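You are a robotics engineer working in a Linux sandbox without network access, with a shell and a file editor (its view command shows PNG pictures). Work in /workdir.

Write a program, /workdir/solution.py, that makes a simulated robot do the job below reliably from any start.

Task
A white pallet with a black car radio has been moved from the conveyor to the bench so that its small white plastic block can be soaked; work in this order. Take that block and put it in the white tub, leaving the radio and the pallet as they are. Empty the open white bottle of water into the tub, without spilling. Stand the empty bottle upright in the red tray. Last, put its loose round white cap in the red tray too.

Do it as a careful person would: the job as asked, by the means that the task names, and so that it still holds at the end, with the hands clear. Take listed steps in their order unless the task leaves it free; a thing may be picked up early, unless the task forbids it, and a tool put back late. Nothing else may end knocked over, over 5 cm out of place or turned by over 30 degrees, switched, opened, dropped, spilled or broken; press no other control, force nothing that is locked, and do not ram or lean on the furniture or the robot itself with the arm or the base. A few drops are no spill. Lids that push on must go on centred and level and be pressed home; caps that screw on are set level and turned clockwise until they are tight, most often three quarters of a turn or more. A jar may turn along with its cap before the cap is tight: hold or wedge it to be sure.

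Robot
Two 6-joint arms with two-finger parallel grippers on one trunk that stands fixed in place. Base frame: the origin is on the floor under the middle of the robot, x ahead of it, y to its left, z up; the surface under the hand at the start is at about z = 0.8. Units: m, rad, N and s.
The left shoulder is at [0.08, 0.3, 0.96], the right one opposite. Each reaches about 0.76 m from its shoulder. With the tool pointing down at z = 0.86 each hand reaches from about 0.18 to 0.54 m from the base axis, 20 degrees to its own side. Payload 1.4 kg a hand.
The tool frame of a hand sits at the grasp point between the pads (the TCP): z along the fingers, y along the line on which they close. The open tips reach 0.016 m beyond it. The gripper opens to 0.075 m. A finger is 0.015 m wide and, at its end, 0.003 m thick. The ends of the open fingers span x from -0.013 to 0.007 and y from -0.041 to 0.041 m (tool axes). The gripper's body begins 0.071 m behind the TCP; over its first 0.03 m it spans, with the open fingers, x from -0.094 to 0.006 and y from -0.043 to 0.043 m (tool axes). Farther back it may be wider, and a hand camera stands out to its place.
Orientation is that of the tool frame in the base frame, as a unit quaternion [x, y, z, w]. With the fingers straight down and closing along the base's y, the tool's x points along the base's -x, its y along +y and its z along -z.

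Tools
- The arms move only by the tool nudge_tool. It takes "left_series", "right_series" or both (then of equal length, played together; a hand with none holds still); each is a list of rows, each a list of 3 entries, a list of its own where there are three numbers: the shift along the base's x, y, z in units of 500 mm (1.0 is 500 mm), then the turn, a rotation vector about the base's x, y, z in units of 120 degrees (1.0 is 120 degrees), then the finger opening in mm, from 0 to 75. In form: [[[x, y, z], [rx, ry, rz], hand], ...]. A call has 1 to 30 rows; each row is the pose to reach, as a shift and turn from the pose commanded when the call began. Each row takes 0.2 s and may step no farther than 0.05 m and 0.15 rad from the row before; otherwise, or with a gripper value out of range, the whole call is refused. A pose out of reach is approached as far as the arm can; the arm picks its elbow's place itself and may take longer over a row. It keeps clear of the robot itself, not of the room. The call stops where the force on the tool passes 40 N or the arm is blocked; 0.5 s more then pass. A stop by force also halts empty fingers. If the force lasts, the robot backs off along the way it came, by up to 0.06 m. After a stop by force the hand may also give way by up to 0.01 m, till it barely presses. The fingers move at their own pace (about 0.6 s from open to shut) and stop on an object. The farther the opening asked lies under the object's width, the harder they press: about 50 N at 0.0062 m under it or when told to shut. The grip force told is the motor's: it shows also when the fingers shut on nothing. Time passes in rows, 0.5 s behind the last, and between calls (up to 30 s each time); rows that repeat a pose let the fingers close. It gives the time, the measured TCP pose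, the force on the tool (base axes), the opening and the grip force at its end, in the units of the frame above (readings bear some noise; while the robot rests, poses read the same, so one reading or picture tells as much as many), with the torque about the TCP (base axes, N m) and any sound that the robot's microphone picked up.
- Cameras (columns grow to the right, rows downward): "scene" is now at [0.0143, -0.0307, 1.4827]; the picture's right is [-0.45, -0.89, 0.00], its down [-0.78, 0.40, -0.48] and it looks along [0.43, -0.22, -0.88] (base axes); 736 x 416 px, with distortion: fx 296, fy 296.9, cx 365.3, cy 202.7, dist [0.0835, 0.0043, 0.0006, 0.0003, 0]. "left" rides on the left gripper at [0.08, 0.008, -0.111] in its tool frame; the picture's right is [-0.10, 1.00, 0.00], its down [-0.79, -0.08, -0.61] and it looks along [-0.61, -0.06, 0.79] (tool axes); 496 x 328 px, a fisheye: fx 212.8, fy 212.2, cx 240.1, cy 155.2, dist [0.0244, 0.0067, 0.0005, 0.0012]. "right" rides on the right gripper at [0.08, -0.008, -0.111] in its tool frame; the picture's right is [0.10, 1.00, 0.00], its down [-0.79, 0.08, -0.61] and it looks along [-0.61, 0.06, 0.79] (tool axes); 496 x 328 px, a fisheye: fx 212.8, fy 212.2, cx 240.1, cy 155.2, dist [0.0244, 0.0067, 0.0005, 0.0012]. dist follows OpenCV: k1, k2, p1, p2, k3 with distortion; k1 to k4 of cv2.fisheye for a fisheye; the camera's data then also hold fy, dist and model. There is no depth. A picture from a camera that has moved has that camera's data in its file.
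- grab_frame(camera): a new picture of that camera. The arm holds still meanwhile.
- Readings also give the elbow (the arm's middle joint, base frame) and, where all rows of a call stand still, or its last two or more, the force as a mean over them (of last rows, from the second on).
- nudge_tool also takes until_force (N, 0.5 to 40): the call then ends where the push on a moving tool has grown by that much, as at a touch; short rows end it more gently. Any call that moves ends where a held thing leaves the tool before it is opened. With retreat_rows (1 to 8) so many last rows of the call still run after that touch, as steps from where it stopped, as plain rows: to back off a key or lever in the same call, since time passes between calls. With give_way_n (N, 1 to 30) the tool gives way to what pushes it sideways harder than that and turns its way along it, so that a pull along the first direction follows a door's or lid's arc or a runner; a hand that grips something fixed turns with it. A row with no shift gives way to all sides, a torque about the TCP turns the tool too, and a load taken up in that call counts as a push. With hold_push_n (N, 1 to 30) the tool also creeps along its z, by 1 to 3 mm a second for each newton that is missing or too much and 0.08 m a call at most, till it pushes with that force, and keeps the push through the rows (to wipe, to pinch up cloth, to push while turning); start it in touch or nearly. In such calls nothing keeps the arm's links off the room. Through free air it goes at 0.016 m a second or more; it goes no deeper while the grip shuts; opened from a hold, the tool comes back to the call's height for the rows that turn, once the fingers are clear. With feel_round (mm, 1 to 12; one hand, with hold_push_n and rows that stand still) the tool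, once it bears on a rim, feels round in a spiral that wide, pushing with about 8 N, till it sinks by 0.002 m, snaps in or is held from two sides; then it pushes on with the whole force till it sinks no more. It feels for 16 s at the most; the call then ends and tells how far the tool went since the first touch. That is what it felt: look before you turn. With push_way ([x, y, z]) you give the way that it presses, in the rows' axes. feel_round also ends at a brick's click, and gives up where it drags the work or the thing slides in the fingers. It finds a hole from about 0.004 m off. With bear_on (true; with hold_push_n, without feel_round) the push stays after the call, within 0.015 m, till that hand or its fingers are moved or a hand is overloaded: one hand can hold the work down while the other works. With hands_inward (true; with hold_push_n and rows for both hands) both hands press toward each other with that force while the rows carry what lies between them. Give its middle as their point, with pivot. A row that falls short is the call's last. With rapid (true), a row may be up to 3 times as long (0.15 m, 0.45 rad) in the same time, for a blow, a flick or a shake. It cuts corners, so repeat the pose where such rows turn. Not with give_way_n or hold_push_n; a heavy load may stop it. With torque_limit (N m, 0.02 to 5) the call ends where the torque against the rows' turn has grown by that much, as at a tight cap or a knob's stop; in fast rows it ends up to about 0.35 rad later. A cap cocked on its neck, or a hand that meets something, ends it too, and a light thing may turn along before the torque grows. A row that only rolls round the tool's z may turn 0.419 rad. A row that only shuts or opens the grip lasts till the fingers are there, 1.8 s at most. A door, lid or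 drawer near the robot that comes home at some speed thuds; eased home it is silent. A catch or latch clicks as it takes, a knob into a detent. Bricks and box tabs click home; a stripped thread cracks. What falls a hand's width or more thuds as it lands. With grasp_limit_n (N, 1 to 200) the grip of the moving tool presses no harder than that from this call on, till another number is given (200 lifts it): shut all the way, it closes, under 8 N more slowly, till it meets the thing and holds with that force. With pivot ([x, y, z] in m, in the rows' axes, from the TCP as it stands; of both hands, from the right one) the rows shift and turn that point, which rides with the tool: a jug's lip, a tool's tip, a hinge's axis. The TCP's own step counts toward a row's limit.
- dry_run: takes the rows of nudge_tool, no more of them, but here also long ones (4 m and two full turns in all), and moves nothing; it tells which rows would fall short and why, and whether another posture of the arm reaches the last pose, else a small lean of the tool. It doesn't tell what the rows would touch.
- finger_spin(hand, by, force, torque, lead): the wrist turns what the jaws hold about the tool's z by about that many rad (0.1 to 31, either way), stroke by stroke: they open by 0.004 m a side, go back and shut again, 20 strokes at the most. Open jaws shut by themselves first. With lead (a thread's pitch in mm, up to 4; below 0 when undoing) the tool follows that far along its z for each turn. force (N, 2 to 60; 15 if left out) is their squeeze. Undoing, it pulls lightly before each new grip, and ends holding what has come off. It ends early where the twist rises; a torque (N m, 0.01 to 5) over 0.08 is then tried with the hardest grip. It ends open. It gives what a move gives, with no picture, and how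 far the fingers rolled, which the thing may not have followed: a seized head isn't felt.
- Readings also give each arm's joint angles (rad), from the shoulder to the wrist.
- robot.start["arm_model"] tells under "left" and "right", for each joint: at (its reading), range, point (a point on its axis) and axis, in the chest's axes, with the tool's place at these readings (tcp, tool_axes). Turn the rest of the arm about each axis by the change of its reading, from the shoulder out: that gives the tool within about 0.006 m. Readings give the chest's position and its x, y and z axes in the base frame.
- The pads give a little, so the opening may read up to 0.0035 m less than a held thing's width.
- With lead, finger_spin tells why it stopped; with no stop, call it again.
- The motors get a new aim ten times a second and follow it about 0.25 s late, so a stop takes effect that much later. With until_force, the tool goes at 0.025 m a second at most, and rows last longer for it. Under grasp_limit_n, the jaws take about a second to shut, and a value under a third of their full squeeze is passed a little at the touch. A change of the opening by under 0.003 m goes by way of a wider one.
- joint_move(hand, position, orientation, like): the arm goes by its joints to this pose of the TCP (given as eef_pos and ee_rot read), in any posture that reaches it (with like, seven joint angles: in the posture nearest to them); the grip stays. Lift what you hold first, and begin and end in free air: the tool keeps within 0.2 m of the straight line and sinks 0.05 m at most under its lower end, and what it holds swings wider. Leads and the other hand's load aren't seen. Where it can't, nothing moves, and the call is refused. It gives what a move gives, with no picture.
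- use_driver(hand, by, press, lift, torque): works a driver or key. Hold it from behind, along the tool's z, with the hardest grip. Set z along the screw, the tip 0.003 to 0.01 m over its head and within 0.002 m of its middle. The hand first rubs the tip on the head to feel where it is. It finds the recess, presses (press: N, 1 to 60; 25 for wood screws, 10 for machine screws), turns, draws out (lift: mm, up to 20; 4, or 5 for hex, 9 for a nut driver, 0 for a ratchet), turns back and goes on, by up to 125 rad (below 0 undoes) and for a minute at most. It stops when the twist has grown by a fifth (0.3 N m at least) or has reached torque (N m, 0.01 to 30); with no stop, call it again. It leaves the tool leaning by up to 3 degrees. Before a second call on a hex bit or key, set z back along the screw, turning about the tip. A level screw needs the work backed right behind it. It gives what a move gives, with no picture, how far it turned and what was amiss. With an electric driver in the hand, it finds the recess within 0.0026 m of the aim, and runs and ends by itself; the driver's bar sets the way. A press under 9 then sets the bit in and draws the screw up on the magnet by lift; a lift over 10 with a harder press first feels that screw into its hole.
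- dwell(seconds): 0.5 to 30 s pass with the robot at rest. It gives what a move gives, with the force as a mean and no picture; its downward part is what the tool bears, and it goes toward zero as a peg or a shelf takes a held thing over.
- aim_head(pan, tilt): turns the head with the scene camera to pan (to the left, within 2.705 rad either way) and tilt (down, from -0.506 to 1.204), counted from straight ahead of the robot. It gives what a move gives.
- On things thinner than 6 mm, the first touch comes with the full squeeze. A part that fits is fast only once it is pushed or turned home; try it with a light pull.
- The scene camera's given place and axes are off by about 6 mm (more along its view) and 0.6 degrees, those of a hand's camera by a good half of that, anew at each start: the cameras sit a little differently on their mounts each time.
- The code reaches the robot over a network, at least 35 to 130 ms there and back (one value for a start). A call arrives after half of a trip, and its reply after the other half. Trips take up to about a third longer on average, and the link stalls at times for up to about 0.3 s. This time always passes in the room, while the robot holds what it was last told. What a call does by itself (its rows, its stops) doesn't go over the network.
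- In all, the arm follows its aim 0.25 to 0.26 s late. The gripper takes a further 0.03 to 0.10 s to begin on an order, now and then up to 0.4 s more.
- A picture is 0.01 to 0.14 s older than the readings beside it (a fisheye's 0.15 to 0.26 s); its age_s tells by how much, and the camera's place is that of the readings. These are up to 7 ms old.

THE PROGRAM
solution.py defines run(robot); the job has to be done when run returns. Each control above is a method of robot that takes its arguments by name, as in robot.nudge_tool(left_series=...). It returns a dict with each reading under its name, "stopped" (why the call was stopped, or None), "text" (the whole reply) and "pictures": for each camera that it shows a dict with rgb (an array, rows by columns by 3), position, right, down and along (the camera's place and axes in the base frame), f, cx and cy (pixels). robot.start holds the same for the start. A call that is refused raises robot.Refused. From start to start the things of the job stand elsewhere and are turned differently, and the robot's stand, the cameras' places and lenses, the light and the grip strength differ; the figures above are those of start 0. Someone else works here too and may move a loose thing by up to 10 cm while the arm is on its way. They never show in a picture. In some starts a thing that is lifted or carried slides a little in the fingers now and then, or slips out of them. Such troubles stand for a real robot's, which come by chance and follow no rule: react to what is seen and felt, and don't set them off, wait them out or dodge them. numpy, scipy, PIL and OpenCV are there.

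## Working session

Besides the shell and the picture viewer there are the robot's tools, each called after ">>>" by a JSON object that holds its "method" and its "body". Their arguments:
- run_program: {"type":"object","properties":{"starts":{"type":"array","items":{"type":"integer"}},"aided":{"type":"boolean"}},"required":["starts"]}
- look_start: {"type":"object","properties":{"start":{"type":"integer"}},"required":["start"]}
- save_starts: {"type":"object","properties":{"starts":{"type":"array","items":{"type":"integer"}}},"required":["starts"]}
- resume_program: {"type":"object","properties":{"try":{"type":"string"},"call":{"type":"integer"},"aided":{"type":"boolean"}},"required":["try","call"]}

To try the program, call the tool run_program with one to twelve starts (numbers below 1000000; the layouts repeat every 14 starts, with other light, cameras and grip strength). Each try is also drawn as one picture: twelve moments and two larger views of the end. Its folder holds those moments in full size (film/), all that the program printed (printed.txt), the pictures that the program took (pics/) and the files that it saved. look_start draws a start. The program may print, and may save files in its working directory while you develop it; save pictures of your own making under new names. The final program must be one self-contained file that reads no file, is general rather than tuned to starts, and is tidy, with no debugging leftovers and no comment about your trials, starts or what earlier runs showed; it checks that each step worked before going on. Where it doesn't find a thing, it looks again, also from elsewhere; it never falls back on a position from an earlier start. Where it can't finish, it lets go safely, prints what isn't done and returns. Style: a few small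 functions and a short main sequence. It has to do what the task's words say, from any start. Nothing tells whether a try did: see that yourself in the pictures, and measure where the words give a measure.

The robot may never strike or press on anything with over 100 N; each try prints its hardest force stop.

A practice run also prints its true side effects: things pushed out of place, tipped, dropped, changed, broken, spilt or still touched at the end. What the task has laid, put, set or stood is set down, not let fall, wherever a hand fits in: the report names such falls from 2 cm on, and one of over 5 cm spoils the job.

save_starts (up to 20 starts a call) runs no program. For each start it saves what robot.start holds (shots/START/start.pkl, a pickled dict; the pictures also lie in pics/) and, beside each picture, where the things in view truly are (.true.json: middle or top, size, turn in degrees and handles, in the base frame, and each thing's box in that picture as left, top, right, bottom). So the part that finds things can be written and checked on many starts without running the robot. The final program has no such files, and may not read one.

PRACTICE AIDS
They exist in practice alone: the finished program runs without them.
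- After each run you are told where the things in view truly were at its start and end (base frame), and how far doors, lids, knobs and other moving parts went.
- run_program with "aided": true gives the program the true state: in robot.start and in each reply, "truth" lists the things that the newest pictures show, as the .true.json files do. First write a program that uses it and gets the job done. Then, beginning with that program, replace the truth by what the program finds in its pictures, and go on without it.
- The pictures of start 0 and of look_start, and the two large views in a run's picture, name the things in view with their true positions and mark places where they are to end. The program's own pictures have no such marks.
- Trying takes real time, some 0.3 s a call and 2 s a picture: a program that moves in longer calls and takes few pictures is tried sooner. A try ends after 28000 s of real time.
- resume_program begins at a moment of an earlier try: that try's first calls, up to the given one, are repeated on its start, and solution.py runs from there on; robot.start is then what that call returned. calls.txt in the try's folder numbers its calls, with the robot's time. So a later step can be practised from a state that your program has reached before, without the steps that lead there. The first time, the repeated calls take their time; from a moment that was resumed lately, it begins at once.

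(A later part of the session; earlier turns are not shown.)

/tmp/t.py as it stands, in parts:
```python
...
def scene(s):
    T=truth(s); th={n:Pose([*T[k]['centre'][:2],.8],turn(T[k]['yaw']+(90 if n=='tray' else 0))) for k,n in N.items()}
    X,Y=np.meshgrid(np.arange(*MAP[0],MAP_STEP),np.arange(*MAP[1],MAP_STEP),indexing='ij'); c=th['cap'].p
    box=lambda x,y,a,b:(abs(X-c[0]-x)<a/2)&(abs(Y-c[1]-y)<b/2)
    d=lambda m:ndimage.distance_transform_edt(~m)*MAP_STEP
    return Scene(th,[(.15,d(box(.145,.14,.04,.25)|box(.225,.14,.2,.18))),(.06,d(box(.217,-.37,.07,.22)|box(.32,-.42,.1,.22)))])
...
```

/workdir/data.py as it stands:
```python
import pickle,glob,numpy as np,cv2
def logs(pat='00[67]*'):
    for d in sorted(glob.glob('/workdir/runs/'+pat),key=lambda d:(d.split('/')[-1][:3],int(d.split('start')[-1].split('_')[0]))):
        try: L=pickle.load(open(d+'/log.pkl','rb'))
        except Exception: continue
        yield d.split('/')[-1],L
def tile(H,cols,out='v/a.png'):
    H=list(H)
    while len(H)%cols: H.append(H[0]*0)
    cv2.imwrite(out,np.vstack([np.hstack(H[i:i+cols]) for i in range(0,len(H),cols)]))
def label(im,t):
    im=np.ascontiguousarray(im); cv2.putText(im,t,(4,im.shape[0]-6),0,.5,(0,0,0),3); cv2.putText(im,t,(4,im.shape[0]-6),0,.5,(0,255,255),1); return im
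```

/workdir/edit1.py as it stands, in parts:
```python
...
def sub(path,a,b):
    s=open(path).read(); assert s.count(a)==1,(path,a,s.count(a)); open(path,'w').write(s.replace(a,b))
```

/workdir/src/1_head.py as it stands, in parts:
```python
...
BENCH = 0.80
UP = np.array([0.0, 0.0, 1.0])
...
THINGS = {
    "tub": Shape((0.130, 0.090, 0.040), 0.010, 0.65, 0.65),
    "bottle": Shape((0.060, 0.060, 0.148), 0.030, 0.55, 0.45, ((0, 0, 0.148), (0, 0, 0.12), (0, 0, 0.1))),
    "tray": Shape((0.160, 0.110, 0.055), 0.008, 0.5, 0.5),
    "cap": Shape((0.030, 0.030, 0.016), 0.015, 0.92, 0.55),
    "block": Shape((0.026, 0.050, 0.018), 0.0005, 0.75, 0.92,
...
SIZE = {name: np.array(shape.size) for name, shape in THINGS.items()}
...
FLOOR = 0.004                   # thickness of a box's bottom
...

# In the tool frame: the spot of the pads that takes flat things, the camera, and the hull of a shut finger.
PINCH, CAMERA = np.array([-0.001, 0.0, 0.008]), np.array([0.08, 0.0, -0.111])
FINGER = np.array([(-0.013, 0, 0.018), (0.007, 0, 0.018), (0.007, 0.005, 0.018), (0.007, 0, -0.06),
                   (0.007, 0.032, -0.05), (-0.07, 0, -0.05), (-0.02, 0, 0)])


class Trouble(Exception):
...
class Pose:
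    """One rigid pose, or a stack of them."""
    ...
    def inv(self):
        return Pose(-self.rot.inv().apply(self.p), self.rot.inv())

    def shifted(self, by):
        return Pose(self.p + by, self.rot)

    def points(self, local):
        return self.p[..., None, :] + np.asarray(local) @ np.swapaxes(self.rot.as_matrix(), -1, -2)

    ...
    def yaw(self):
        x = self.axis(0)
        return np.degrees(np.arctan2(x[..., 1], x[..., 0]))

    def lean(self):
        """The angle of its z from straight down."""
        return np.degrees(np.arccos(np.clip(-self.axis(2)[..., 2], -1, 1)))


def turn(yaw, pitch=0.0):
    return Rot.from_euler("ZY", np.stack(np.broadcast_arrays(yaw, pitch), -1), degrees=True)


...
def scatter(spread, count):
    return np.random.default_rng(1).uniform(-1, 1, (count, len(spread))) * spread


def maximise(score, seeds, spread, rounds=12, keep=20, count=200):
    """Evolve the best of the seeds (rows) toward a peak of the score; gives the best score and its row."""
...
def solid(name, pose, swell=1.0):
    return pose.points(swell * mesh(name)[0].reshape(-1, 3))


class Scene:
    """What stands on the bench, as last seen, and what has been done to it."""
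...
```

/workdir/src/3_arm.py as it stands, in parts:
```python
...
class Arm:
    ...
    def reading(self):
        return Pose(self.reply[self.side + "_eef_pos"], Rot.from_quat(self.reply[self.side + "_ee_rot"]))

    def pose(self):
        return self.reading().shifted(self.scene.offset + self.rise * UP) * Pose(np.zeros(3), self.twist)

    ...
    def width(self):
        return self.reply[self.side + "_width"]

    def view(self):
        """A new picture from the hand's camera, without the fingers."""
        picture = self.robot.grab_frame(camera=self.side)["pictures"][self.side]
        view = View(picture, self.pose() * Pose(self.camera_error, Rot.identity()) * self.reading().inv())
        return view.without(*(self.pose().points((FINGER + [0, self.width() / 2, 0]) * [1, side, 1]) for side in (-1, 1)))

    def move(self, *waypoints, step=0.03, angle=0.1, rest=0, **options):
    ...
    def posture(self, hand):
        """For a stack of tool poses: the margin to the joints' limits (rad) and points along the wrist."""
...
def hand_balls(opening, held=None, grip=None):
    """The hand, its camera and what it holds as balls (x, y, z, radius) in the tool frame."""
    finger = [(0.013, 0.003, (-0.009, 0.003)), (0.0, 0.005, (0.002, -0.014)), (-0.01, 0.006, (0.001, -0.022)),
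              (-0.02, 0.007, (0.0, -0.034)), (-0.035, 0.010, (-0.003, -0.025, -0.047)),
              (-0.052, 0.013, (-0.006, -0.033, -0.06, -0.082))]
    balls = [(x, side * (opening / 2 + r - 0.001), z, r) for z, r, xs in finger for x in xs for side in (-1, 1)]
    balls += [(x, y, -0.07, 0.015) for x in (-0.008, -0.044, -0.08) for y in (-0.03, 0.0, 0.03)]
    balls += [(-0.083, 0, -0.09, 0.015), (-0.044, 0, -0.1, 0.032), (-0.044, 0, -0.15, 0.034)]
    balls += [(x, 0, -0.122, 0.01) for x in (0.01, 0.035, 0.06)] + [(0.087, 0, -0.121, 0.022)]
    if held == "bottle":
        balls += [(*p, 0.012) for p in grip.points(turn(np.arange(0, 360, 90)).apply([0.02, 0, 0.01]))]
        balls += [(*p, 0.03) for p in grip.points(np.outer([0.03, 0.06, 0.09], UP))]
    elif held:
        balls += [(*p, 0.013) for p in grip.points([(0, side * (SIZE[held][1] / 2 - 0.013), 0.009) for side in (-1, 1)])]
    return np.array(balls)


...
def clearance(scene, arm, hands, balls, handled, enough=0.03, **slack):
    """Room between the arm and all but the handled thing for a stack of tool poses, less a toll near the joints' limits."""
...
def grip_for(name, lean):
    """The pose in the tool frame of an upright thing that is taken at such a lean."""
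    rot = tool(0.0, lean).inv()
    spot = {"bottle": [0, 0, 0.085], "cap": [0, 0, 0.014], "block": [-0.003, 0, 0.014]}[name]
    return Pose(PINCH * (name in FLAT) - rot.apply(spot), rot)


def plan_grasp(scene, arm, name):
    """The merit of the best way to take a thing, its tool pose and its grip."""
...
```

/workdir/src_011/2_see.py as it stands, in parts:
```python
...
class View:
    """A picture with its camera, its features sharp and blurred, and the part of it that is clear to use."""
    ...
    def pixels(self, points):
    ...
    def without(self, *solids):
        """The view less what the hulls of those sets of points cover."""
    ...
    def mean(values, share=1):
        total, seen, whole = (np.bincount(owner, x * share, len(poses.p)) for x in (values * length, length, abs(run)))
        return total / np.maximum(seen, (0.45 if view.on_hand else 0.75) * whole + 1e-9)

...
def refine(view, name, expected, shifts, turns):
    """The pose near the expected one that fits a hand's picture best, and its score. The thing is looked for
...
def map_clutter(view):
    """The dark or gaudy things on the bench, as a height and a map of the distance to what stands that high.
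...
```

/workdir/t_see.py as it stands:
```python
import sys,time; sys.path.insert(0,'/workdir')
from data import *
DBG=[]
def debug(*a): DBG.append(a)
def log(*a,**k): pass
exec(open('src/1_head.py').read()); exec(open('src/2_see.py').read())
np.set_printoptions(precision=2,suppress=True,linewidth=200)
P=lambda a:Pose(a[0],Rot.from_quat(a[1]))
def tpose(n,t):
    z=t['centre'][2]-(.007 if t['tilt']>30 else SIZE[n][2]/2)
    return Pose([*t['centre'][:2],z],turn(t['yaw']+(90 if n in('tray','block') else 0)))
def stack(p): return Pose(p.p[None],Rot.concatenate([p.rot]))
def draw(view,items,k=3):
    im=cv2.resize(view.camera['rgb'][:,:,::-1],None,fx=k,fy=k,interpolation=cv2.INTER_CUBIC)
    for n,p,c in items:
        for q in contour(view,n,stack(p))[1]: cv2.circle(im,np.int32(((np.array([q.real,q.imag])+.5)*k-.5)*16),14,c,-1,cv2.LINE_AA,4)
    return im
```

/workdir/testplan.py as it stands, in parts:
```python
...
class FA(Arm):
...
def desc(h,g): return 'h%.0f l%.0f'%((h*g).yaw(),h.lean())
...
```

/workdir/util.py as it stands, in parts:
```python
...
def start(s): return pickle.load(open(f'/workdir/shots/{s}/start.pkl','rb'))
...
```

View /workdir/v/a.png

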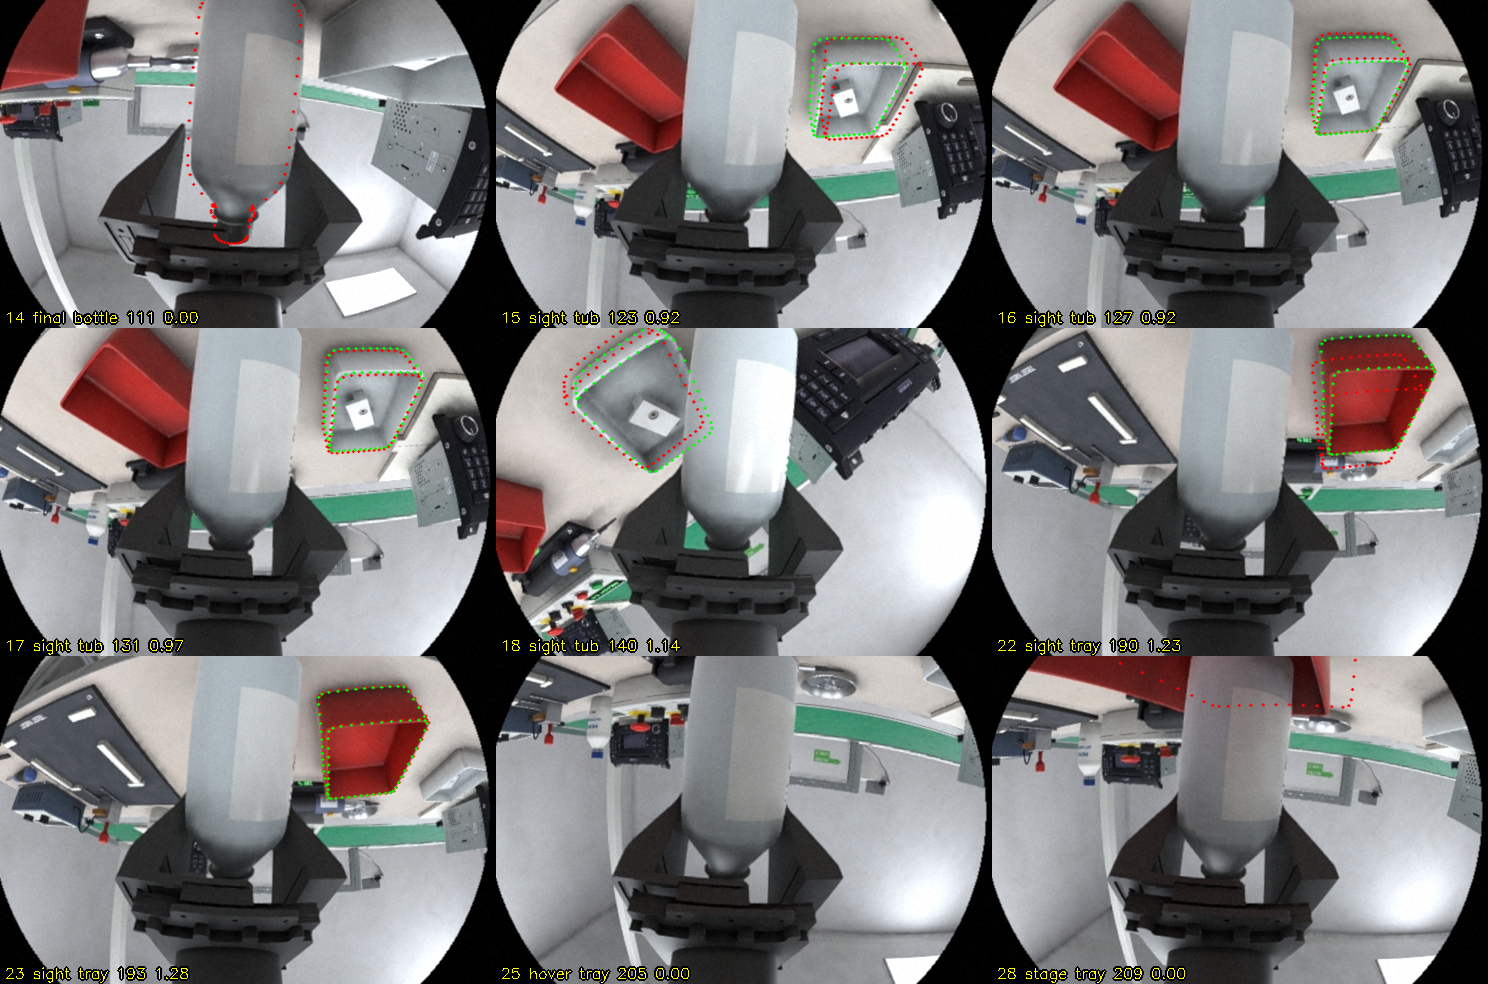

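```bash
cd /workdir; sed -i "1s/.*/exec(open('t_see.py').read()); exec(open('src\/3_arm.py').read())/" t_hb2.py; OMP_NUM_THREADS=1 python3 t_hb2.py '01[12]*'
```

```text
011_start16 14 tub  true   89 old   87 | 0.88   88 z -4 l -2 | 1.01   88 z -4 l -2
011_start16 15 tub  true   90 old   87 | 0.89   88 z -4 l -1 | 1.02   88 z -4 l -1
011_start16 22 tray true   88 old   87 | 0.80   87 z -3 l  0 | 0.91   87 z -3 l  0
011_start16 23 tray true   91 old   87 | 0.85   87 z -3 l  0 | 0.96   87 z -3 l -0
011_start17 13 tub  true   91 old   90 | 0.89   89 z  1 l  0 | 0.99   89 z  1 l  1
011_start17 14 tub  true   91 old   92 | 0.89   88 z  1 l  1 | 0.99   88 z  1 l  1
011_start17 15 tub  true   89 old   92 | 0.67   89 z  0 l -2 | 0.75   89 z  0 l -2
011_start17 21 tray true   87 old   93 | 0.79   89 z  0 l  0 | 0.91   89 z  1 l  0
011_start17 22 tray true   88 old   90 | 0.82   88 z  0 l  3 | 0.92   88 z  0 l  3
011_start18 13 tub  true   93 old   98 | 0.73   93 z  3 l  0 | 0.84   93 z  3 l -0
011_start18 14 tub  true   93 old   98 | 0.74   99 z  7 l -1 | 0.80   92 z  3 l  1
011_start18 21 tray true   99 old   99 | 0.81   93 z  2 l  1 | 0.90   93 z  2 l  1
011_start18 22 tray true   99 old   99 | 0.83   93 z  2 l  1 | 0.94   93 z  1 l  1
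011_start19 15 tub  true   90 old   87 | 0.79   88 z -1 l -2 | 0.90   88 z -0 l -2
011_start19 16 tub  true   88 old   86 | 0.79   87 z -2 l -1 | 0.89   87 z -2 l -2
011_start19 17 tub  true   91 old   86 | 0.96   86 z -2 l -0 | 1.03   86 z -2 l -0
011_start19 23 tray true   86 old   87 | 0.80   87 z -3 l -1 | 0.87   87 z -3 l -1
011_start19 24 tray true   86 old   86 | 0.81   86 z -2 l -2 | 0.90   86 z -2 l -2
011_start20 13 tub  true   81 old   82 | 0.70   98 z  5 l -8 | 0.77   82 z  1 l -3
011_start20 14 tub  true   81 old   82 | 0.71   97 z  5 l -6 | 0.77   81 z  1 l -2
011_start20 15 tub  true   80 old   82 | 0.52   81 z -1 l -4 | 0.60   81 z -1 l -4
011_start20 21 tray true   85 old   83 | 0.64   80 z -2 l -4 | 0.73   81 z  0 l -2
011_start20 22 tray true   84 old   83 | 0.65   80 z -2 l -6 | 0.77   83 z -2 l-10
011_start21 13 tub  true   76 old   82 | 0.78   82 z -2 l -0 | 0.89   82 z -2 l  0
011_start21 14 tub  true   76 old   82 | 0.73   82 z -2 l  0 | 0.83   82 z -2 l  0
011_start21 15 tub  true   75 old   82 | 0.76   83 z -2 l -2 | 0.86   83 z -2 l -3
011_start21 21 tray true   83 old   83 | 0.77   96 z  1 l -9 | 0.79   82 z -3 l -5
012_start22 15 tub  true   91 old  103 | 0.76  104 z  0 l -0 | 0.81   91 z -4 l  0
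012_start22 16 tub  true   90 old  108 | 0.74  106 z  0 l -3 | 0.81   91 z -4 l  1
012_start22 17 tub  true   91 old  115 | 0.80   91 z -5 l  0 | 0.87   93 z -4 l -1
012_start22 18 tub  true   89 old  115 | 0.42   90 z -7 l -0 | 0.49   90 z -7 l -1
012_start22 22 tray true   97 old  129 | 0.69   91 z -3 l  2 | 0.78   91 z -3 l  1
012_start22 23 tray true   96 old  128 | 0.68   91 z -3 l -1 | 0.77   91 z -3 l -1
012_start23 13 tub  true   86 old   98 | 0.72   99 z  3 l -2 | 0.75   86 z -1 l  0
012_start23 14 tub  true   82 old  105 | 0.72   99 z  3 l -3 | 0.74   95 z  1 l -4
012_start23 15 tub  true   84 old  105 | 0.63   87 z -2 l -2 | 0.71   87 z -2 l -2
012_start23 19 tray true   83 old  104 | 0.78   95 z  5 l  1 | 0.85   87 z -3 l -4
012_start23 20 tray true   88 old  101 | 0.83   87 z -2 l  3 | 0.96   87 z -4 l -1
012_start23 21 tray true   89 old  101 | 0.78   95 z  0 l -0 | 0.89   88 z -1 l  2
012_start24 12 tub  true   83 old   84 | 0.77   99 z  3 l -5 | 0.78   85 z  1 l -2
012_start24 13 tub  true   84 old   85 | 0.76   99 z  4 l -3 | 0.76   85 z  0 l -0
012_start24 14 tub  true   81 old   85 | 0.68   87 z -1 l -3 | 0.78   87 z -1 l -3
012_start24 18 tray true   91 old   83 | 0.70   85 z  1 l -4 | 0.79   85 z  1 l -4
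012_start24 19 tray true   89 old   84 | 0.74   84 z  1 l  0 | 0.82   85 z  1 l -1
012_start26 13 tub  true   84 old   85 | 0.74   85 z -3 l -0 | 0.81   85 z -3 l -1
012_start26 14 tub  true   80 old   87 | 0.80   89 z -4 l -4 | 0.85   89 z -4 l -4
012_start26 18 tray true   87 old   87 | 0.69   86 z -4 l -7 | 0.80   86 z -5 l -7
012_start26 19 tray true   87 old   87 | 0.70   93 z -1 l -7 | 0.81   85 z -4 l -5
012_start27 13 tub  true   85 old   87 | 0.93   87 z -1 l  0 | 1.03   87 z -1 l  1
012_start27 14 tub  true   85 old   87 | 0.88   86 z -2 l  0 | 1.00   86 z -4 l -3
012_start27 15 tub  true   94 old   90 | 0.87   91 z  0 l -1 | 0.94   91 z  0 l -1
012_start27 19 tray true   93 old   90 | 0.79   88 z -2 l -3 | 0.89   88 z -2 l -3
012_start27 20 tray true   93 old   92 | 0.81   89 z -1 l -1 | 0.92   89 z -1 l -1
012_start30 13 tub  true   82 old   97 | 0.78   98 z  2 l -3 | 0.89   87 z -3 l -2
012_start30 14 tub  true   82 old  103 | 0.85   88 z -3 l  2 | 0.98   88 z -3 l  2
012_start30 19 tray true   90 old  104 | 0.76   98 z  2 l -4 | 0.85   87 z -3 l -3
012_start30 20 tray true   92 old  103 | 0.72   98 z  3 l  2 | 0.82   94 z -1 l -0
012_start34 14 tub  true   82 old   85 | 0.76   85 z -3 l -1 | 0.86   85 z -4 l -2
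012_start34 15 tub  true   81 old   85 | 0.73   85 z -2 l -0 | 0.84   85 z -4 l -3
012_start34 16 tub  true   85 old   85 | 0.59   85 z -2 l -1 | 0.66   85 z -3 l -1
012_start34 20 tray true   91 old   85 | 0.75   87 z -3 l -2 | 0.85   87 z -3 l -3
old 5.2932271624374625 9.338091149611458 new 0.0952538042406193 3.8627628479846865
```

```bash
cd /workdir; cat > t_hb3.py <<'E'
exec(open('t_see.py').read()); exec(open('src/3_arm.py').read())
np.set_printoptions(precision=1,suppress=True)
BODY=np.array([(x,y,z) for x in(-.094,.006) for y in(-.043,.043) for z in(-.071,-.1)])
along=lambda g:1000*g.inv().points([[0,0,0]])[0][2]
def work(a):
    n,L=a; out=[]; G=None
    for i,l in enumerate(L):
        if l['tag']=='final' and l['name']=='bottle':
            g=P(l['hand']).inv()*Pose(P(l['expected']).p,turn((P(l['hand'])*grip_for('bottle',P(l['hand']).lean())).yaw())); g.p[1]=0; G=[g]*5
        if l['held']=='bottle' and l['tag'] in('sight',) and l.get('score',1)>.8:
            hand,grip=P(l['hand']),P(l['grip'])
            t=l['truth']['bottle']; box=l['name']; tt=tpose(box,l['truth'][box]); ex=P(l['expected'])
            h2=ex*P(l['seen']).inv()*hand
            v0=View(l['pic']); vb=v0.without(hand.points(BODY)); vf=vb.without(*(hand.points((FINGER + [0, l['width'] / 2, 0]) * [1, side, 1]) for side in (-1, 1)))
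            row=[]
            for k,(v,sh,th) in enumerate(((None,0,0),(vb,.005,.72),(vb,0,.8),(vf,.005,.72),(vf,0,.8))):
                if v:
                    hs,sb=refine(v,'bottle',(hand*G[k]).shifted(-sh*UP),[.012,.003,.016],[2,12,1])
                    if hs>th: G[k]=hand.inv()*sb
                e=(h2*G[k]).inv().points([np.array(t['centre'])-tt.p+ex.p])[0]-[0,0,.074]
                row.append([*e*1000,180-(h2*G[k]).lean()-t['tilt']])
            out.append(row)
    return n,np.array(out)
if __name__=='__main__':
    from multiprocessing import Pool
    R=[]
    for n,r in Pool(2).map(work,list(logs(sys.argv[1]))):
        if len(r): print(n,'z',r[-1,:,2],'tilt',r[-1,:,3]); R.append(r)
    R=np.concatenate(R); print(R.mean(0),R.std(0),abs(R).max(0),sep='\n')
E
OMP_NUM_THREADS=1 python3 t_hb3.py '01[012]*'
```

```text
010_start0 z [-1.5  1.2  1.2  1.   1.2] tilt [ 3.7 -0.8 -0.7 -0.5 -0.7]
010_start11 z [1.3 2.  3.5 1.6 1.7] tilt [ 4.3 -0.4 -2.9  0.1  0.2]
010_start15 z [-2.2 -0.4 -0.3 -0.4  1.2] tilt [ 1.1  3.7  3.6  3.6 -5.8]
011_start16 z [-4.5 -4.2 -4.3 -4.3 -4.2] tilt [2.2 1.7 1.8 2.  1.8]
011_start17 z [-3.5 -0.8 -0.7  1.1  1.1] tilt [ 3.6  0.3  0.3 -2.  -2.1]
011_start18 z [-9.4 -6.2 -6.1 -6.7 -6.7] tilt [ 2.6 -0.8 -1.3  0.3  0.4]
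011_start19 z [-0.1  1.4  1.4 -0.5 -0.5] tilt [ 1.4 -2.8 -2.8 -4.7 -4.8]
011_start20 z [-0.3 -2.4 -0.3 -3.1 -2.2] tilt [ 0.7 -2.1  0.7  5.1 -2.3]
011_start21 z [ 0.3 -0.7  0.3 -0.7 -1.7] tilt [ 1.6  1.7  1.9  1.7 -3.6]
012_start22 z [-6.8 -4.9 -4.9 -5.2 -5.5] tilt [ 2.  -0.9 -0.8 -1.1 -0.2]
012_start23 z [-1.3 -1.7 -1.7 -2.6 -2.6] tilt [ 6.4 -2.5 -2.5 -4.2 -4.2]
012_start24 z [-0.2 -4.  -4.  -4.6 -4.5] tilt [-1.8  0.2  0.4  1.6  1.5]
012_start26 z [ 0.  -2.1 -2.1 -2.1 -2.1] tilt [ 2.7 -0.2 -0.5 -0.3 -0.4]
012_start27 z [-6.3 -3.7 -3.7 -1.  -1. ] tilt [ 2.7 -4.2 -4.1 -2.1 -2.1]
012_start30 z [-5.9  2.6  2.6 -5.3 -5.3] tilt [ 3.  -3.4 -3.1 -3.6 -3.8]
012_start34 z [-2.2 -4.  -4.  -5.1 -5.1] tilt [ 0.2 -0.5 -0.5  0.4  0.5]
[[ 5.5  2.6 -0.4  0.8]
 [ 8.1  2.7  0.5 -1.6]
 [ 8.   2.7  0.6 -1.3]
 [ 7.8  2.7 -0.1 -0.6]
 [ 8.6  2.7 -0.2 -1.6]]
[[4.1 4.3 4.2 2.4]
 [4.4 4.3 3.9 1.9]
 [4.4 4.2 3.5 2. ]
 [4.4 4.2 3.8 2.4]
 [4.9 4.2 3.7 2.3]]
[[21.3 11.1  9.4  6.5]
 [21.9  9.2 12.4  5.3]
 [21.3  9.2  8.7  5.3]
 [19.8  9.1  8.3  6. ]
 [23.3  9.2  8.3  7.8]]
```

```bash
cd /workdir; cat > t_fm.py <<'E'
exec(open('t_see.py').read()); exec(open('src/3_arm.py').read())
H=[]
for n,L in logs('012_start34'):
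    for i in (1,34):
        l=L[i]; v=View(l['pic']); hand=P(l['hand']); k=3
        im=cv2.resize((255*(l['pic']['rgb'][:,:,::-1]/255.)**.55).astype(np.uint8),None,fx=k,fy=k,interpolation=cv2.INTER_CUBIC)
        for q in v.pixels(hand.points((FINGER+[0,l['width']/2,0]))): cv2.circle(im,np.int32([(q.real+.5)*k,(q.imag+.5)*k]),3,(0,0,255),-1)
        for b in hand_balls(l['width'])[:32]:
            if b[1]<0 and b[0]>-.012:
                d=np.random.default_rng(0).standard_normal((300,3)); d/=np.linalg.norm(d,axis=1)[:,None]
                q=v.pixels(hand.points(b[:3]+b[3]*d)); cv2.polylines(im,[cv2.convexHull(np.int32(np.c_[(q.real+.5)*k,(q.imag+.5)*k]))],True,(0,255,0),1)
        H.append(im[300:984,240:1260]); print(l['width'],hand.inv().points([v.position]))
tile(H,1)
E
python3 t_fm.py
```

```text
0.075 [[ 0.08  0.01 -0.11]]
0.0285 [[ 0.08  0.01 -0.11]]
```

View /workdir/v/a.png

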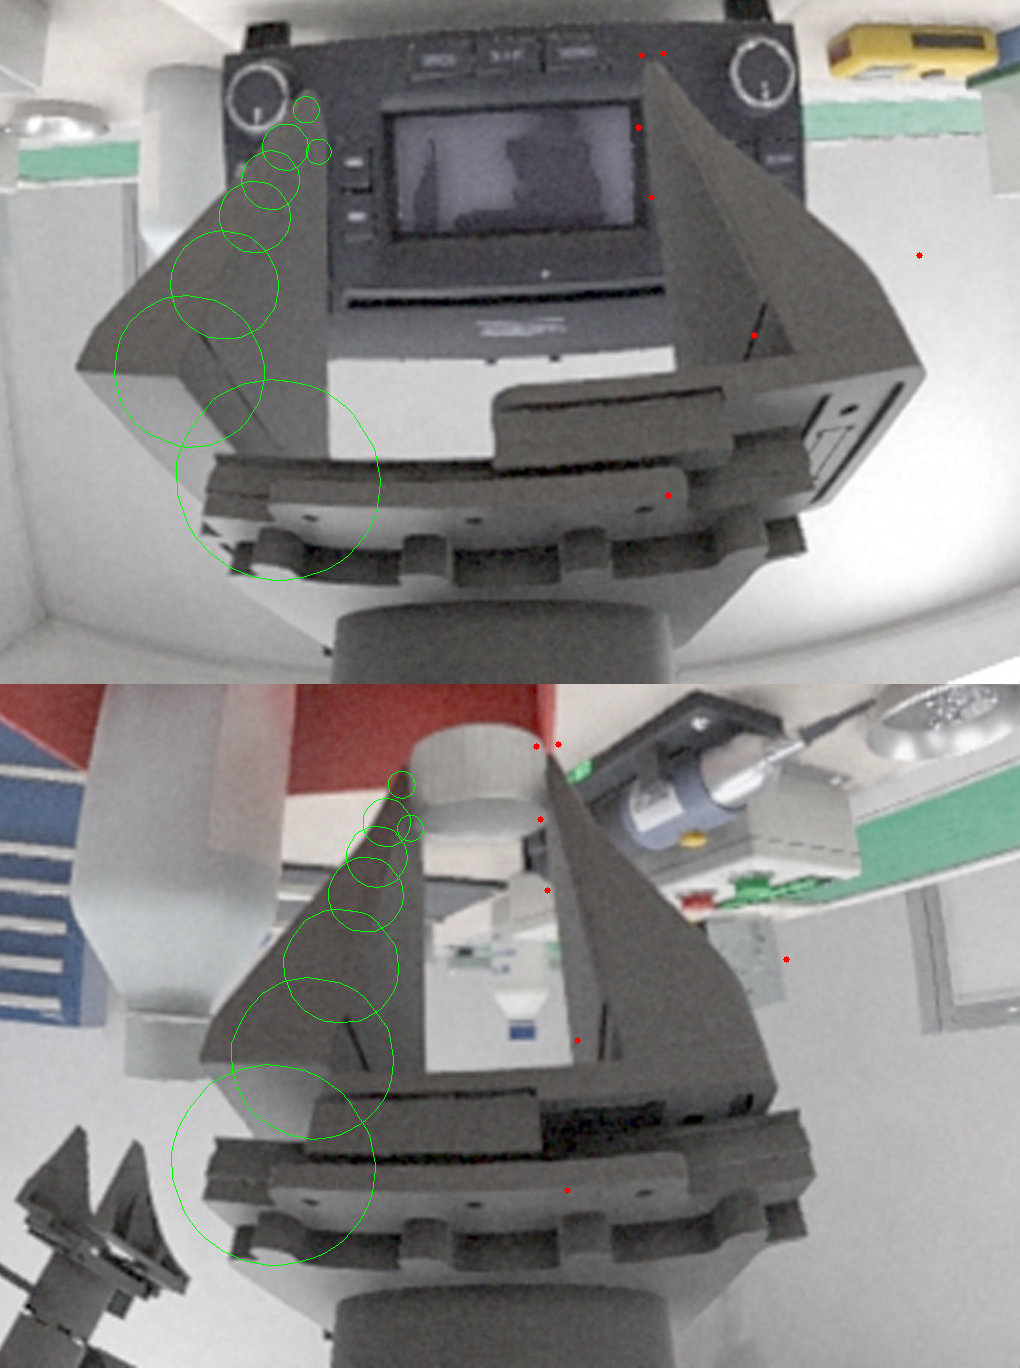

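```bash
cd /workdir; cat > t_fm2.py <<'E'
exec(open('t_see.py').read()); exec(open('src/3_arm.py').read())
from scipy.optimize import least_squares
np.set_printoptions(precision=1,suppress=True)
for n,L in logs('012_start34'):
    def tri(obs):
        def res(p):
            r=[]
            for i,side,(u,w) in obs:
                l=L[i]; q=View(l['pic']).pixels(P(l['hand']).points([[p[0],side*(p[1]+l['width']/2),p[2]]]))[0]
                r+=[q.real-((u+240)/3-.5),q.imag-((w+300)/3-.5)]
            return r
        s=least_squares(res,[0,.03,-.05],diff_step=1e-3,x_scale=.01); print(s.x*1000,s.fun)
    tri([(1,-1,(78,367)),(1,1,(924,372)),(34,-1,(202,373)),(34,1,(776,405))])
    tri([(1,-1,(90,330)),(34,-1,(215,335))])
    tri([(1,1,(868,265)),(34,1,(730,290))])
    tri([(1,-1,(305,90)),(1,1,(652,60)),(34,-1,(408,80)),(34,1,(551,68))])
    # outline assuming x=0.006
    for i,side,pts in ((1,-1,[(226,190),(150,265),(90,330),(78,367)]),(1,1,[(700,120),(760,175),(810,215),(868,265),(924,372)]),(34,-1,[(345,170),(280,255),(215,335)]),(34,1,[(600,135),(660,205),(730,290),(776,405)])):
        for u,w in pts:
            l=L[i]; v=View(l['pic'])
            def res(p):
                q=v.pixels(P(l['hand']).points([[.006,side*(p[0]+l['width']/2),p[1]]]))[0]; return [q.real-((u+240)/3-.5),q.imag-((w+300)/3-.5)]
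            print(i,side,least_squares(res,[.02,-.04]).x*1000)
E
python3 t_fm2.py
```

```text
[  1.9  26.3 -63.2] [-0.6  9.3 -3.  -8.  -2.8 10.6 -2.2 -9.8]
[ 10.8  20.7 -56.9] [-0.   0.2  0.  -0.2]
[  3.9  24.2 -48.3] [ 0.2  1.  -0.1 -0.9]
[ 4.9  2.5 18.9] [ 0.9 -0.1 -0.3  0.2 -2.4  0.2 -1.2 -0.1]
1 -1 [ 10.6 -18.5]
1 -1 [ 19.5 -38.2]
1 -1 [ 25.6 -53. ]
1 -1 [ 24.5 -60.5]
1 1 [ 6.3 -7.9]
1 1 [ 12.4 -25.9]
1 1 [ 17.5 -37.1]
1 1 [ 22.8 -49.4]
1 1 [ 22.8 -69.7]
34 -1 [  9.5 -14.9]
34 -1 [ 17.1 -36.7]
34 -1 [ 23.9 -53.2]
34 1 [ 10.  -10.3]
34 1 [ 16.8 -31.2]
34 1 [ 23.2 -50.6]
34 1 [ 24.1 -70.1]
```

```bash
cd /workdir; cp -r src src_012; cat edit1.py; cat > e.py <<'E'
from edit1 import sub
sub('src/1_head.py','''# In the tool frame: the spot of the pads that takes flat things, the camera, and the hull of a shut finger.''','''# In the tool frame: the spot of the pads that takes flat things, the camera, and hulls of a shut finger and the palm.''')
sub('src/1_head.py','''(-0.07, 0, -0.05), (-0.02, 0, 0)])
''','''(-0.07, 0, -0.05), (-0.02, 0, 0)])
PALM = np.array([(x, y, z) for x in (-0.094, 0.006) for y in (-0.043, 0.043) for z in (-0.071, -0.1)])
''')
sub('src/3_arm.py','''        """A new picture from the hand's camera, without the fingers."""
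        picture = self.robot.grab_frame(camera=self.side)["pictures"][self.side]
        view = View(picture, self.pose() * Pose(self.camera_error, Rot.identity()) * self.reading().inv())
        return view.without(*(self.pose().points((FINGER + [0, self.width() / 2, 0]) * [1, side, 1]) for side in (-1, 1)))
''','''        """A new picture from the hand's camera, without the hand."""
        picture = self.robot.grab_frame(camera=self.side)["pictures"][self.side]
        view = View(picture, self.pose() * Pose(self.camera_error, Rot.identity()) * self.reading().inv())
        finger = FINGER + [0, self.width() / 2, 0]
        return view.without(*map(self.pose().points, (finger, finger * [1, -1, 1], PALM)))
''')
sub('src/3_arm.py','''    balls += [(x, y, -0.07, 0.015)''','''    outer_edges = np.linspace([(0.002, 0.005, -0.013), (-0.024, 0.005, -0.013)], [(0.002, 0.022, -0.06), (-0.085, 0.022, -0.06)], 6)
    balls += [(x, side * (opening / 2 + y), z, 0.004) for x, y, z in outer_edges.reshape(-1, 3) for side in (-1, 1)]
    balls += [(x, y, -0.07, 0.015)''')
E
python3 e.py; cat > t_cap.py <<'E'
exec(open('testplan.py').read().split('def work')[0])
def rel(scene, arm, name, grip, box, rock, top, cost):
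    limits = np.array([*(SIZE[box][:2] / 2 - 0.022), top/2, 150, 12, rock])
    balls = hand_balls(SIZE[name][1] + 0.004, name, grip)
    def hands(rows):
        x, y, lift, heading, bank, rock = np.clip(rows, -limits, limits).T
        rot = Rot.from_euler("ZXY", np.c_[heading, bank, rock], degrees=True)
        edge = abs(rot.as_matrix()[:, 2, :2]) @ SIZE[name][:2] / 2
        return Pose(scene.things[box].points(np.c_[x, y, FLOOR + top/2 + lift + edge]), rot) * grip.inv()
    def parts(rows):
        poses = hands(rows)
        room = np.minimum(clearance(scene, arm, poses, balls, name, bench=0.022, **{box: 0.003}),
                          clearance(scene, arm, poses.shifted(0.075 * UP), balls, name))
        return room,(poses * grip).p[:, 2] - BENCH - FLOOR
    def merit(rows):
        room,height=parts(rows)
        return room - cost * height - 0.02 * np.hypot(rows[:, 0], rows[:, 1]) - 5e-5 * abs(rows[:, 4:]).sum(1)
    value, row = maximise(merit, scatter(limits, 5000), limits / 3, 16, 30)
    r,h=parts(row[None]); return '%s:%.0f/%.0f'%(desc(hands(row[None])[0],grip),r[0]*1000-3,h[0]*1000)
def work(a):
    n,L=a; l=[l for l in L if l['tag']=='survey'][0]; S=Scene(); out=[]
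    class R: start=start(int(n.split('start')[1]))
    S.things={k:tpose(k,l['truth'][k]) for k in THINGS}; S.clutter=map_clutter(View(l['pic']).without(*(solid(k,p,1.15) for k,p in S.things.items())))
    A,B=FA(R,S,'left'),FA(R,S,'right'); del S.things['block']
    out.append('tray %s yaw %.0f'%(S.things['tray'].p[:2],(S.things['tray'].yaw()+90)%180-90))
    for foot in S.things['tray'].points([[-.04,0,FLOOR],[.04,0,FLOOR]]):
        S.things['bottle']=Pose(foot,turn(0.))
        for arm in (A,B):
            m,h,g=plan_grasp(S,arm,'cap'); o='\n   foot %s '%foot[:2]+arm.side[0]+' g%.0f %s |'%(m*1000,desc(h,g))
            gg=grip_for('cap',36); g4=gg*Pose([0,0,-.003],turn(0.))
            for g,a in ((gg,(15,.01,.35)),(gg,(30,.01,.35)),(g4,(30,.01,.35)),(g4,(30,.012,.15))): o+='  '+rel(S,arm,'cap',g,'tray',*a)
            out.append(o)
    return n[4:]+' '+' '.join(out)
if __name__=='__main__':
    from multiprocessing import Pool
    for r in Pool(2).map(work,[a for a in logs('00[67]*') if int(a[0].split('start')[1]) in (0,1,2,3,6,10)]): print(r)
E
OMP_NUM_THREADS=1 python3 t_cap.py
```

```text
import re
def sub(path,a,b):
    s=open(path).read(); assert s.count(a)==1,(path,a,s.count(a)); open(path,'w').write(s.replace(a,b))
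start0 tray [ 0.405 -0.222] yaw -32 
   foot [ 0.439 -0.243] l g26 h-100 l36 |  h-35 l45:10/13  h-35 l45:10/13  h-33 l45:11/11  h-36 l45:13/15 
   foot [ 0.439 -0.243] r g26 h-20 l36 |  h-36 l44:10/13  h-35 l45:10/13  h-33 l45:12/12  h-35 l45:13/15 
   foot [ 0.371 -0.201] l g26 h-100 l36 |  h-60 l52:-5/6  h-63 l58:-3/8  h-63 l61:-3/8  h-63 l61:-3/9 
   foot [ 0.371 -0.201] r g26 h-20 l36 |  h52 l34:4/3  h47 l36:3/2  h45 l31:6/8  h51 l31:9/16
start1 tray [ 0.368 -0.231] yaw -3 
   foot [ 0.328 -0.229] l g26 h-100 l36 |  h-83 l44:-1/4  h-83 l45:1/12  h-84 l49:1/9  h-81 l47:3/15 
   foot [ 0.328 -0.229] r g26 h-15 l36 |  h75 l35:4/4  h76 l35:4/4  h74 l36:4/2  h73 l31:6/7 
   foot [ 0.408 -0.233] l g26 h-100 l36 |  h-8 l43:8/13  h-9 l45:8/14  h-8 l43:10/14  h-10 l47:11/16 
   foot [ 0.408 -0.233] r g26 h-15 l36 |  h-7 l43:7/11  h-6 l41:4/7  h-7 l43:9/13  h-6 l44:11/15
start2 tray [ 0.434 -0.194] yaw 81 
   foot [ 0.44  -0.154] l g26 h-90 l36 |  h-43 l50:-5/3  h-46 l52:-4/5  h-20 l54:-0/12  h-27 l57:2/18 
   foot [ 0.44  -0.154] r g11 h-15 l48 |  h80 l46:10/12  h78 l46:11/13  h78 l45:12/13  h80 l45:13/14 
   foot [ 0.428 -0.234] l g26 h-90 l36 |  h-94 l43:9/13  h-94 l43:8/13  h-92 l43:10/13  h-94 l43:12/15 
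   foot [ 0.428 -0.234] r g11 h-15 l48 |  h1 l33:4/4  h1 l31:4/4  h4 l32:5/5  h0 l34:8/16
start3 tray [ 0.507 -0.288] yaw 90 
   foot [ 0.507 -0.248] l g26 h-90 l36 |  h-28 l52:-15/6  h-35 l66:-11/7  h-38 l66:-11/7  h-36 l66:-11/7 
   foot [ 0.507 -0.248] r g26 h-20 l36 |  h-10 l33:4/4  h85 l46:8/13  h86 l45:9/11  h87 l46:11/16 
   foot [ 0.507 -0.328] l g26 h-90 l36 |  h-73 l51:-6/5  h-62 l64:-4/7  h-38 l64:-5/7  h-38 l61:-4/8 
   foot [ 0.507 -0.328] r g26 h-20 l36 |  h9 l33:4/3  h-85 l45:8/13  h9 l35:5/4  h-85 l46:11/16
start6 tray [ 0.412 -0.176] yaw 31 
   foot [ 0.446 -0.155] l g26 h-90 l36 |  h-69 l36:3/5  h-70 l36:3/5  h-70 l38:3/2  h-71 l41:7/16 
   foot [ 0.446 -0.155] r g6 h65 l24 |  h34 l45:9/13  h32 l46:9/12  h32 l44:10/13  h34 l45:12/16 
   foot [ 0.378 -0.197] l g26 h-90 l36 |  h-50 l35:2/3  h-49 l35:2/2  h-48 l37:3/2  h-46 l42:6/16 
   foot [ 0.378 -0.197] r g6 h65 l24 |  h-49 l35:3/2  h-48 l38:4/5  h-45 l32:5/6  h-46 l33:6/10
start10 tray [ 0.456 -0.181] yaw 15 
   foot [ 0.495 -0.171] l g26 h-85 l36 |  h-84 l37:3/7  h-85 l39:4/8  h-81 l37:3/4  h-77 l45:7/16 
   foot [ 0.495 -0.171] r g1 h0 l36 |  h15 l44:9/12  h13 l46:10/12  h12 l45:11/13  h14 l44:12/14 
   foot [ 0.417 -0.191] l g26 h-85 l36 |  h-70 l45:-1/2  h-66 l45:-1/5  h-68 l48:0/5  h-66 l47:4/15 
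   foot [ 0.417 -0.191] r g1 h0 l36 |  h94 l37:1/1  h89 l35:2/4  h87 l31:3/4  h93 l27:4/9
```

```bash
cd /workdir; sed -n '/take bottle/,/STATE/p' runs/012_start30/debug.txt | cut -c1-330; cat > t_x.py <<'E'
exec(open('testplan.py').read().split('def work')[0])
class R: start=start(0)
for n,L in logs('012_start30'):
    for i in (13,14,15,16,17):
        l=L[i]; S=Scene(); B=FA(R,S,'right'); h=P(l['hand']); r=P(l['reading'])
        print(i,l['tag'],r.p,r.lean(),'margin by reading',B.posture(stack(r))[0],end=' '); S.offset=(h.p-r.p)*[1,1,0]; print('by hand',B.posture(stack(h))[0],(r.rot.inv()*h.rot).as_rotvec(degrees=True))
E
python3 t_x.py
```

```text
  [58.5] take bottle right merit 0.029 heading 55 lean 62
  [58.5] travel [0.05  0.049 0.049] [ 0.427 -0.365  1.   ]
  [71.2] sight bottle 0.8 change [  1.4 -20.6 -19.2] offset [-11.6 -30.3 -19.2] twist [-3.1 -1.   3.6]
  [74.3] sight bottle 0.77 change [-2.4 -2.2 -0.6] offset [-14.  -32.5 -19.8] twist [-2.4 -1.   3. ]
  [77.9] sight bottle 0.84 change [4.3 5.7 1.9] offset [ -9.7 -26.8 -18. ] twist [-3.1  0.2  4.4]
  [80.7] sight bottle 0.84 change [0.  1.7 2.2] offset [ -9.7 -25.  -15.7] twist [-2.6  1.3  4.5]
  [83.8] reach [ 0.7 -2.  -0.2]
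  [85.8] closed [ 1.6 -1.4  0.7] 0.0579
  [87.7] reach [ -6.5  -1.9 -34.3]
  [89.0] look -40.0 25 1 0.26 0.02692453075950987
  [89.0] travel [0.049 0.04  0.048] [ 0.475 -0.101  1.   ]
  [95.0] nudge_tool ['right hand out of reach, approached as far as the arm can: row 9 (row 9: joint 4 at its end (1 is at the shoulder); short by 0.013 m and 0.087 rad)']
  [95.0] reach [17.3  2.3 16.5]
  [96.0] nudge_tool ['right hand out of reach, approached as far as the arm can: row 2 (row 2: joint 4 at its end (1 is at the shoulder); short by 0.01 m and 0.052 rad)']
  [96.0] reach [11.1  1.5  6.1]
  [98.3] held 0.79 [ -0.8   0.4 -11.8] [ 0.651 -1.314  0.008]
  [98.3] sight tub 1.11 change [-4.8  8.5 15.1] offset [-14.5 -16.6  -0.6] twist [ 3.7 -1.8  6.1]
  [102.2] held 0.82 [ 0.9  0.1 -5.7] [-0.2 -3.4 -0.5]
  [102.2] sight tub 1.13 change [-2.9 -0.2 -1. ] offset [-17.3 -16.8  -1.6] twist [ 4.3 -2.   6.1]
  [102.2] pour 130.0 -15 [0.15 0.12 0.11 0.1  0.1  0.11 0.11 0.12 0.13 0.13] 0.14999999999999997
  [102.2] travel [0.048 0.027 0.027] [ 0.285 -0.06   0.97 ]
  [113.5] nudge_tool ['right hand out of reach, approached as far as the arm can: row 13 (row 13: joint 4 at its end (1 is at the shoulder); short by 0.007 m and 0.052 rad)']
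  [113.5] reach [-4.3 13.7  2.2]
  [114.4] nudge_tool ['right hand out of reach, approached as far as the arm can: row 1 (row 1: joint 4 at its end (1 is at the shoulder); short by 0.005 m and 0.07 rad)']
  [114.4] reach [-4.3 12.6 -0.6]
  [115.3] nudge_tool ['right hand out of reach, approached as far as the arm can: row 1 (row 1: joint 4 at its end (1 is at the shoulder); short by 0.005 m and 0.07 rad)']
  [115.3] reach [-6.2 10.  -5.2]
  [116.2] nudge_tool ['right hand out of reach, approached as far as the arm can: row 1 (row 1: joint 4 at its end (1 is at the shoulder); short by 0.005 m and 0.052 rad)']
  [116.2] reach [-5.8  8.7 -6.4]
  [117.2] reach [-19.4 -14.7  -5.2]
  [118.3] held 0.89 [ 2.2 -0.5 17.2] [-0.249  0.85   0.142]
  [118.3] entry 0.4 [-12.1  47.    0.7]
  [121.7] reach [ 1.4 -0.6  5.6]
  [147.8] travel [0.034 0.034 0.05 ] [ 0.381 -0.295  1.011]
  [149.1] nudge_tool ['right hand out of reach, approached as far as the arm can: row 2 (row 2: joint 4 at its end (1 is at the shoulder); short by 0.016 m and 0.0 rad)']
  [149.1] reach [25.2 19.6 -7.8]
  [149.9] nudge_tool ['right hand out of reach, approached as far as the arm can: row 1 (row 1: joint 4 at its end (1 is at the shoulder); short by 0.011 m and 0.052 rad)']
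  [149.9] reach [ 18.9  14.1 -16.8]
  [150.8] nudge_tool ['right hand out of reach, approached as far as the arm can: row 1 (row 1: joint 4 at its end (1 is at the shoulder); short by 0.011 m and 0.052 rad)']
  [150.8] reach [ 11.6   8.4 -19.7]
  [151.6] nudge_tool ['right hand out of reach, approached as far as the arm can: row 1 (row 1: joint 4 at its end (1 is at the shoulder); short by 0.022 m and 0.07 rad)']
  [151.6] reach [  7.5   5.3 -19.2]
  [155.3] reach [-14.9 -14.7   2.2]
  [159.6] STATE 88
13 sight [ 0.347 -0.072  0.94 ] 26.49270379477702 margin by reading [0.28] by hand [0.41] [-2.612  1.307  4.513]
14 sight [ 0.354 -0.078  0.929] 23.400114569774466 margin by reading [0.492] by hand [0.414] [ 3.72  -1.818  6.065]
15 sight [ 0.487 -0.01   0.926] 8.577141977250598 margin by reading [0.142] by hand [0.281] [ 4.332 -2.006  6.141]
16 pouring [ 0.511 -0.035  0.902] 39.15623283479704 margin by reading [0.367] by hand [0.525] [ 4.332 -2.006  6.141]
17 pouring [ 0.495 -0.018  0.957] 75.50511519781998 margin by reading [0.004] by hand [0.157] [ 4.332 -2.006  6.141]
```

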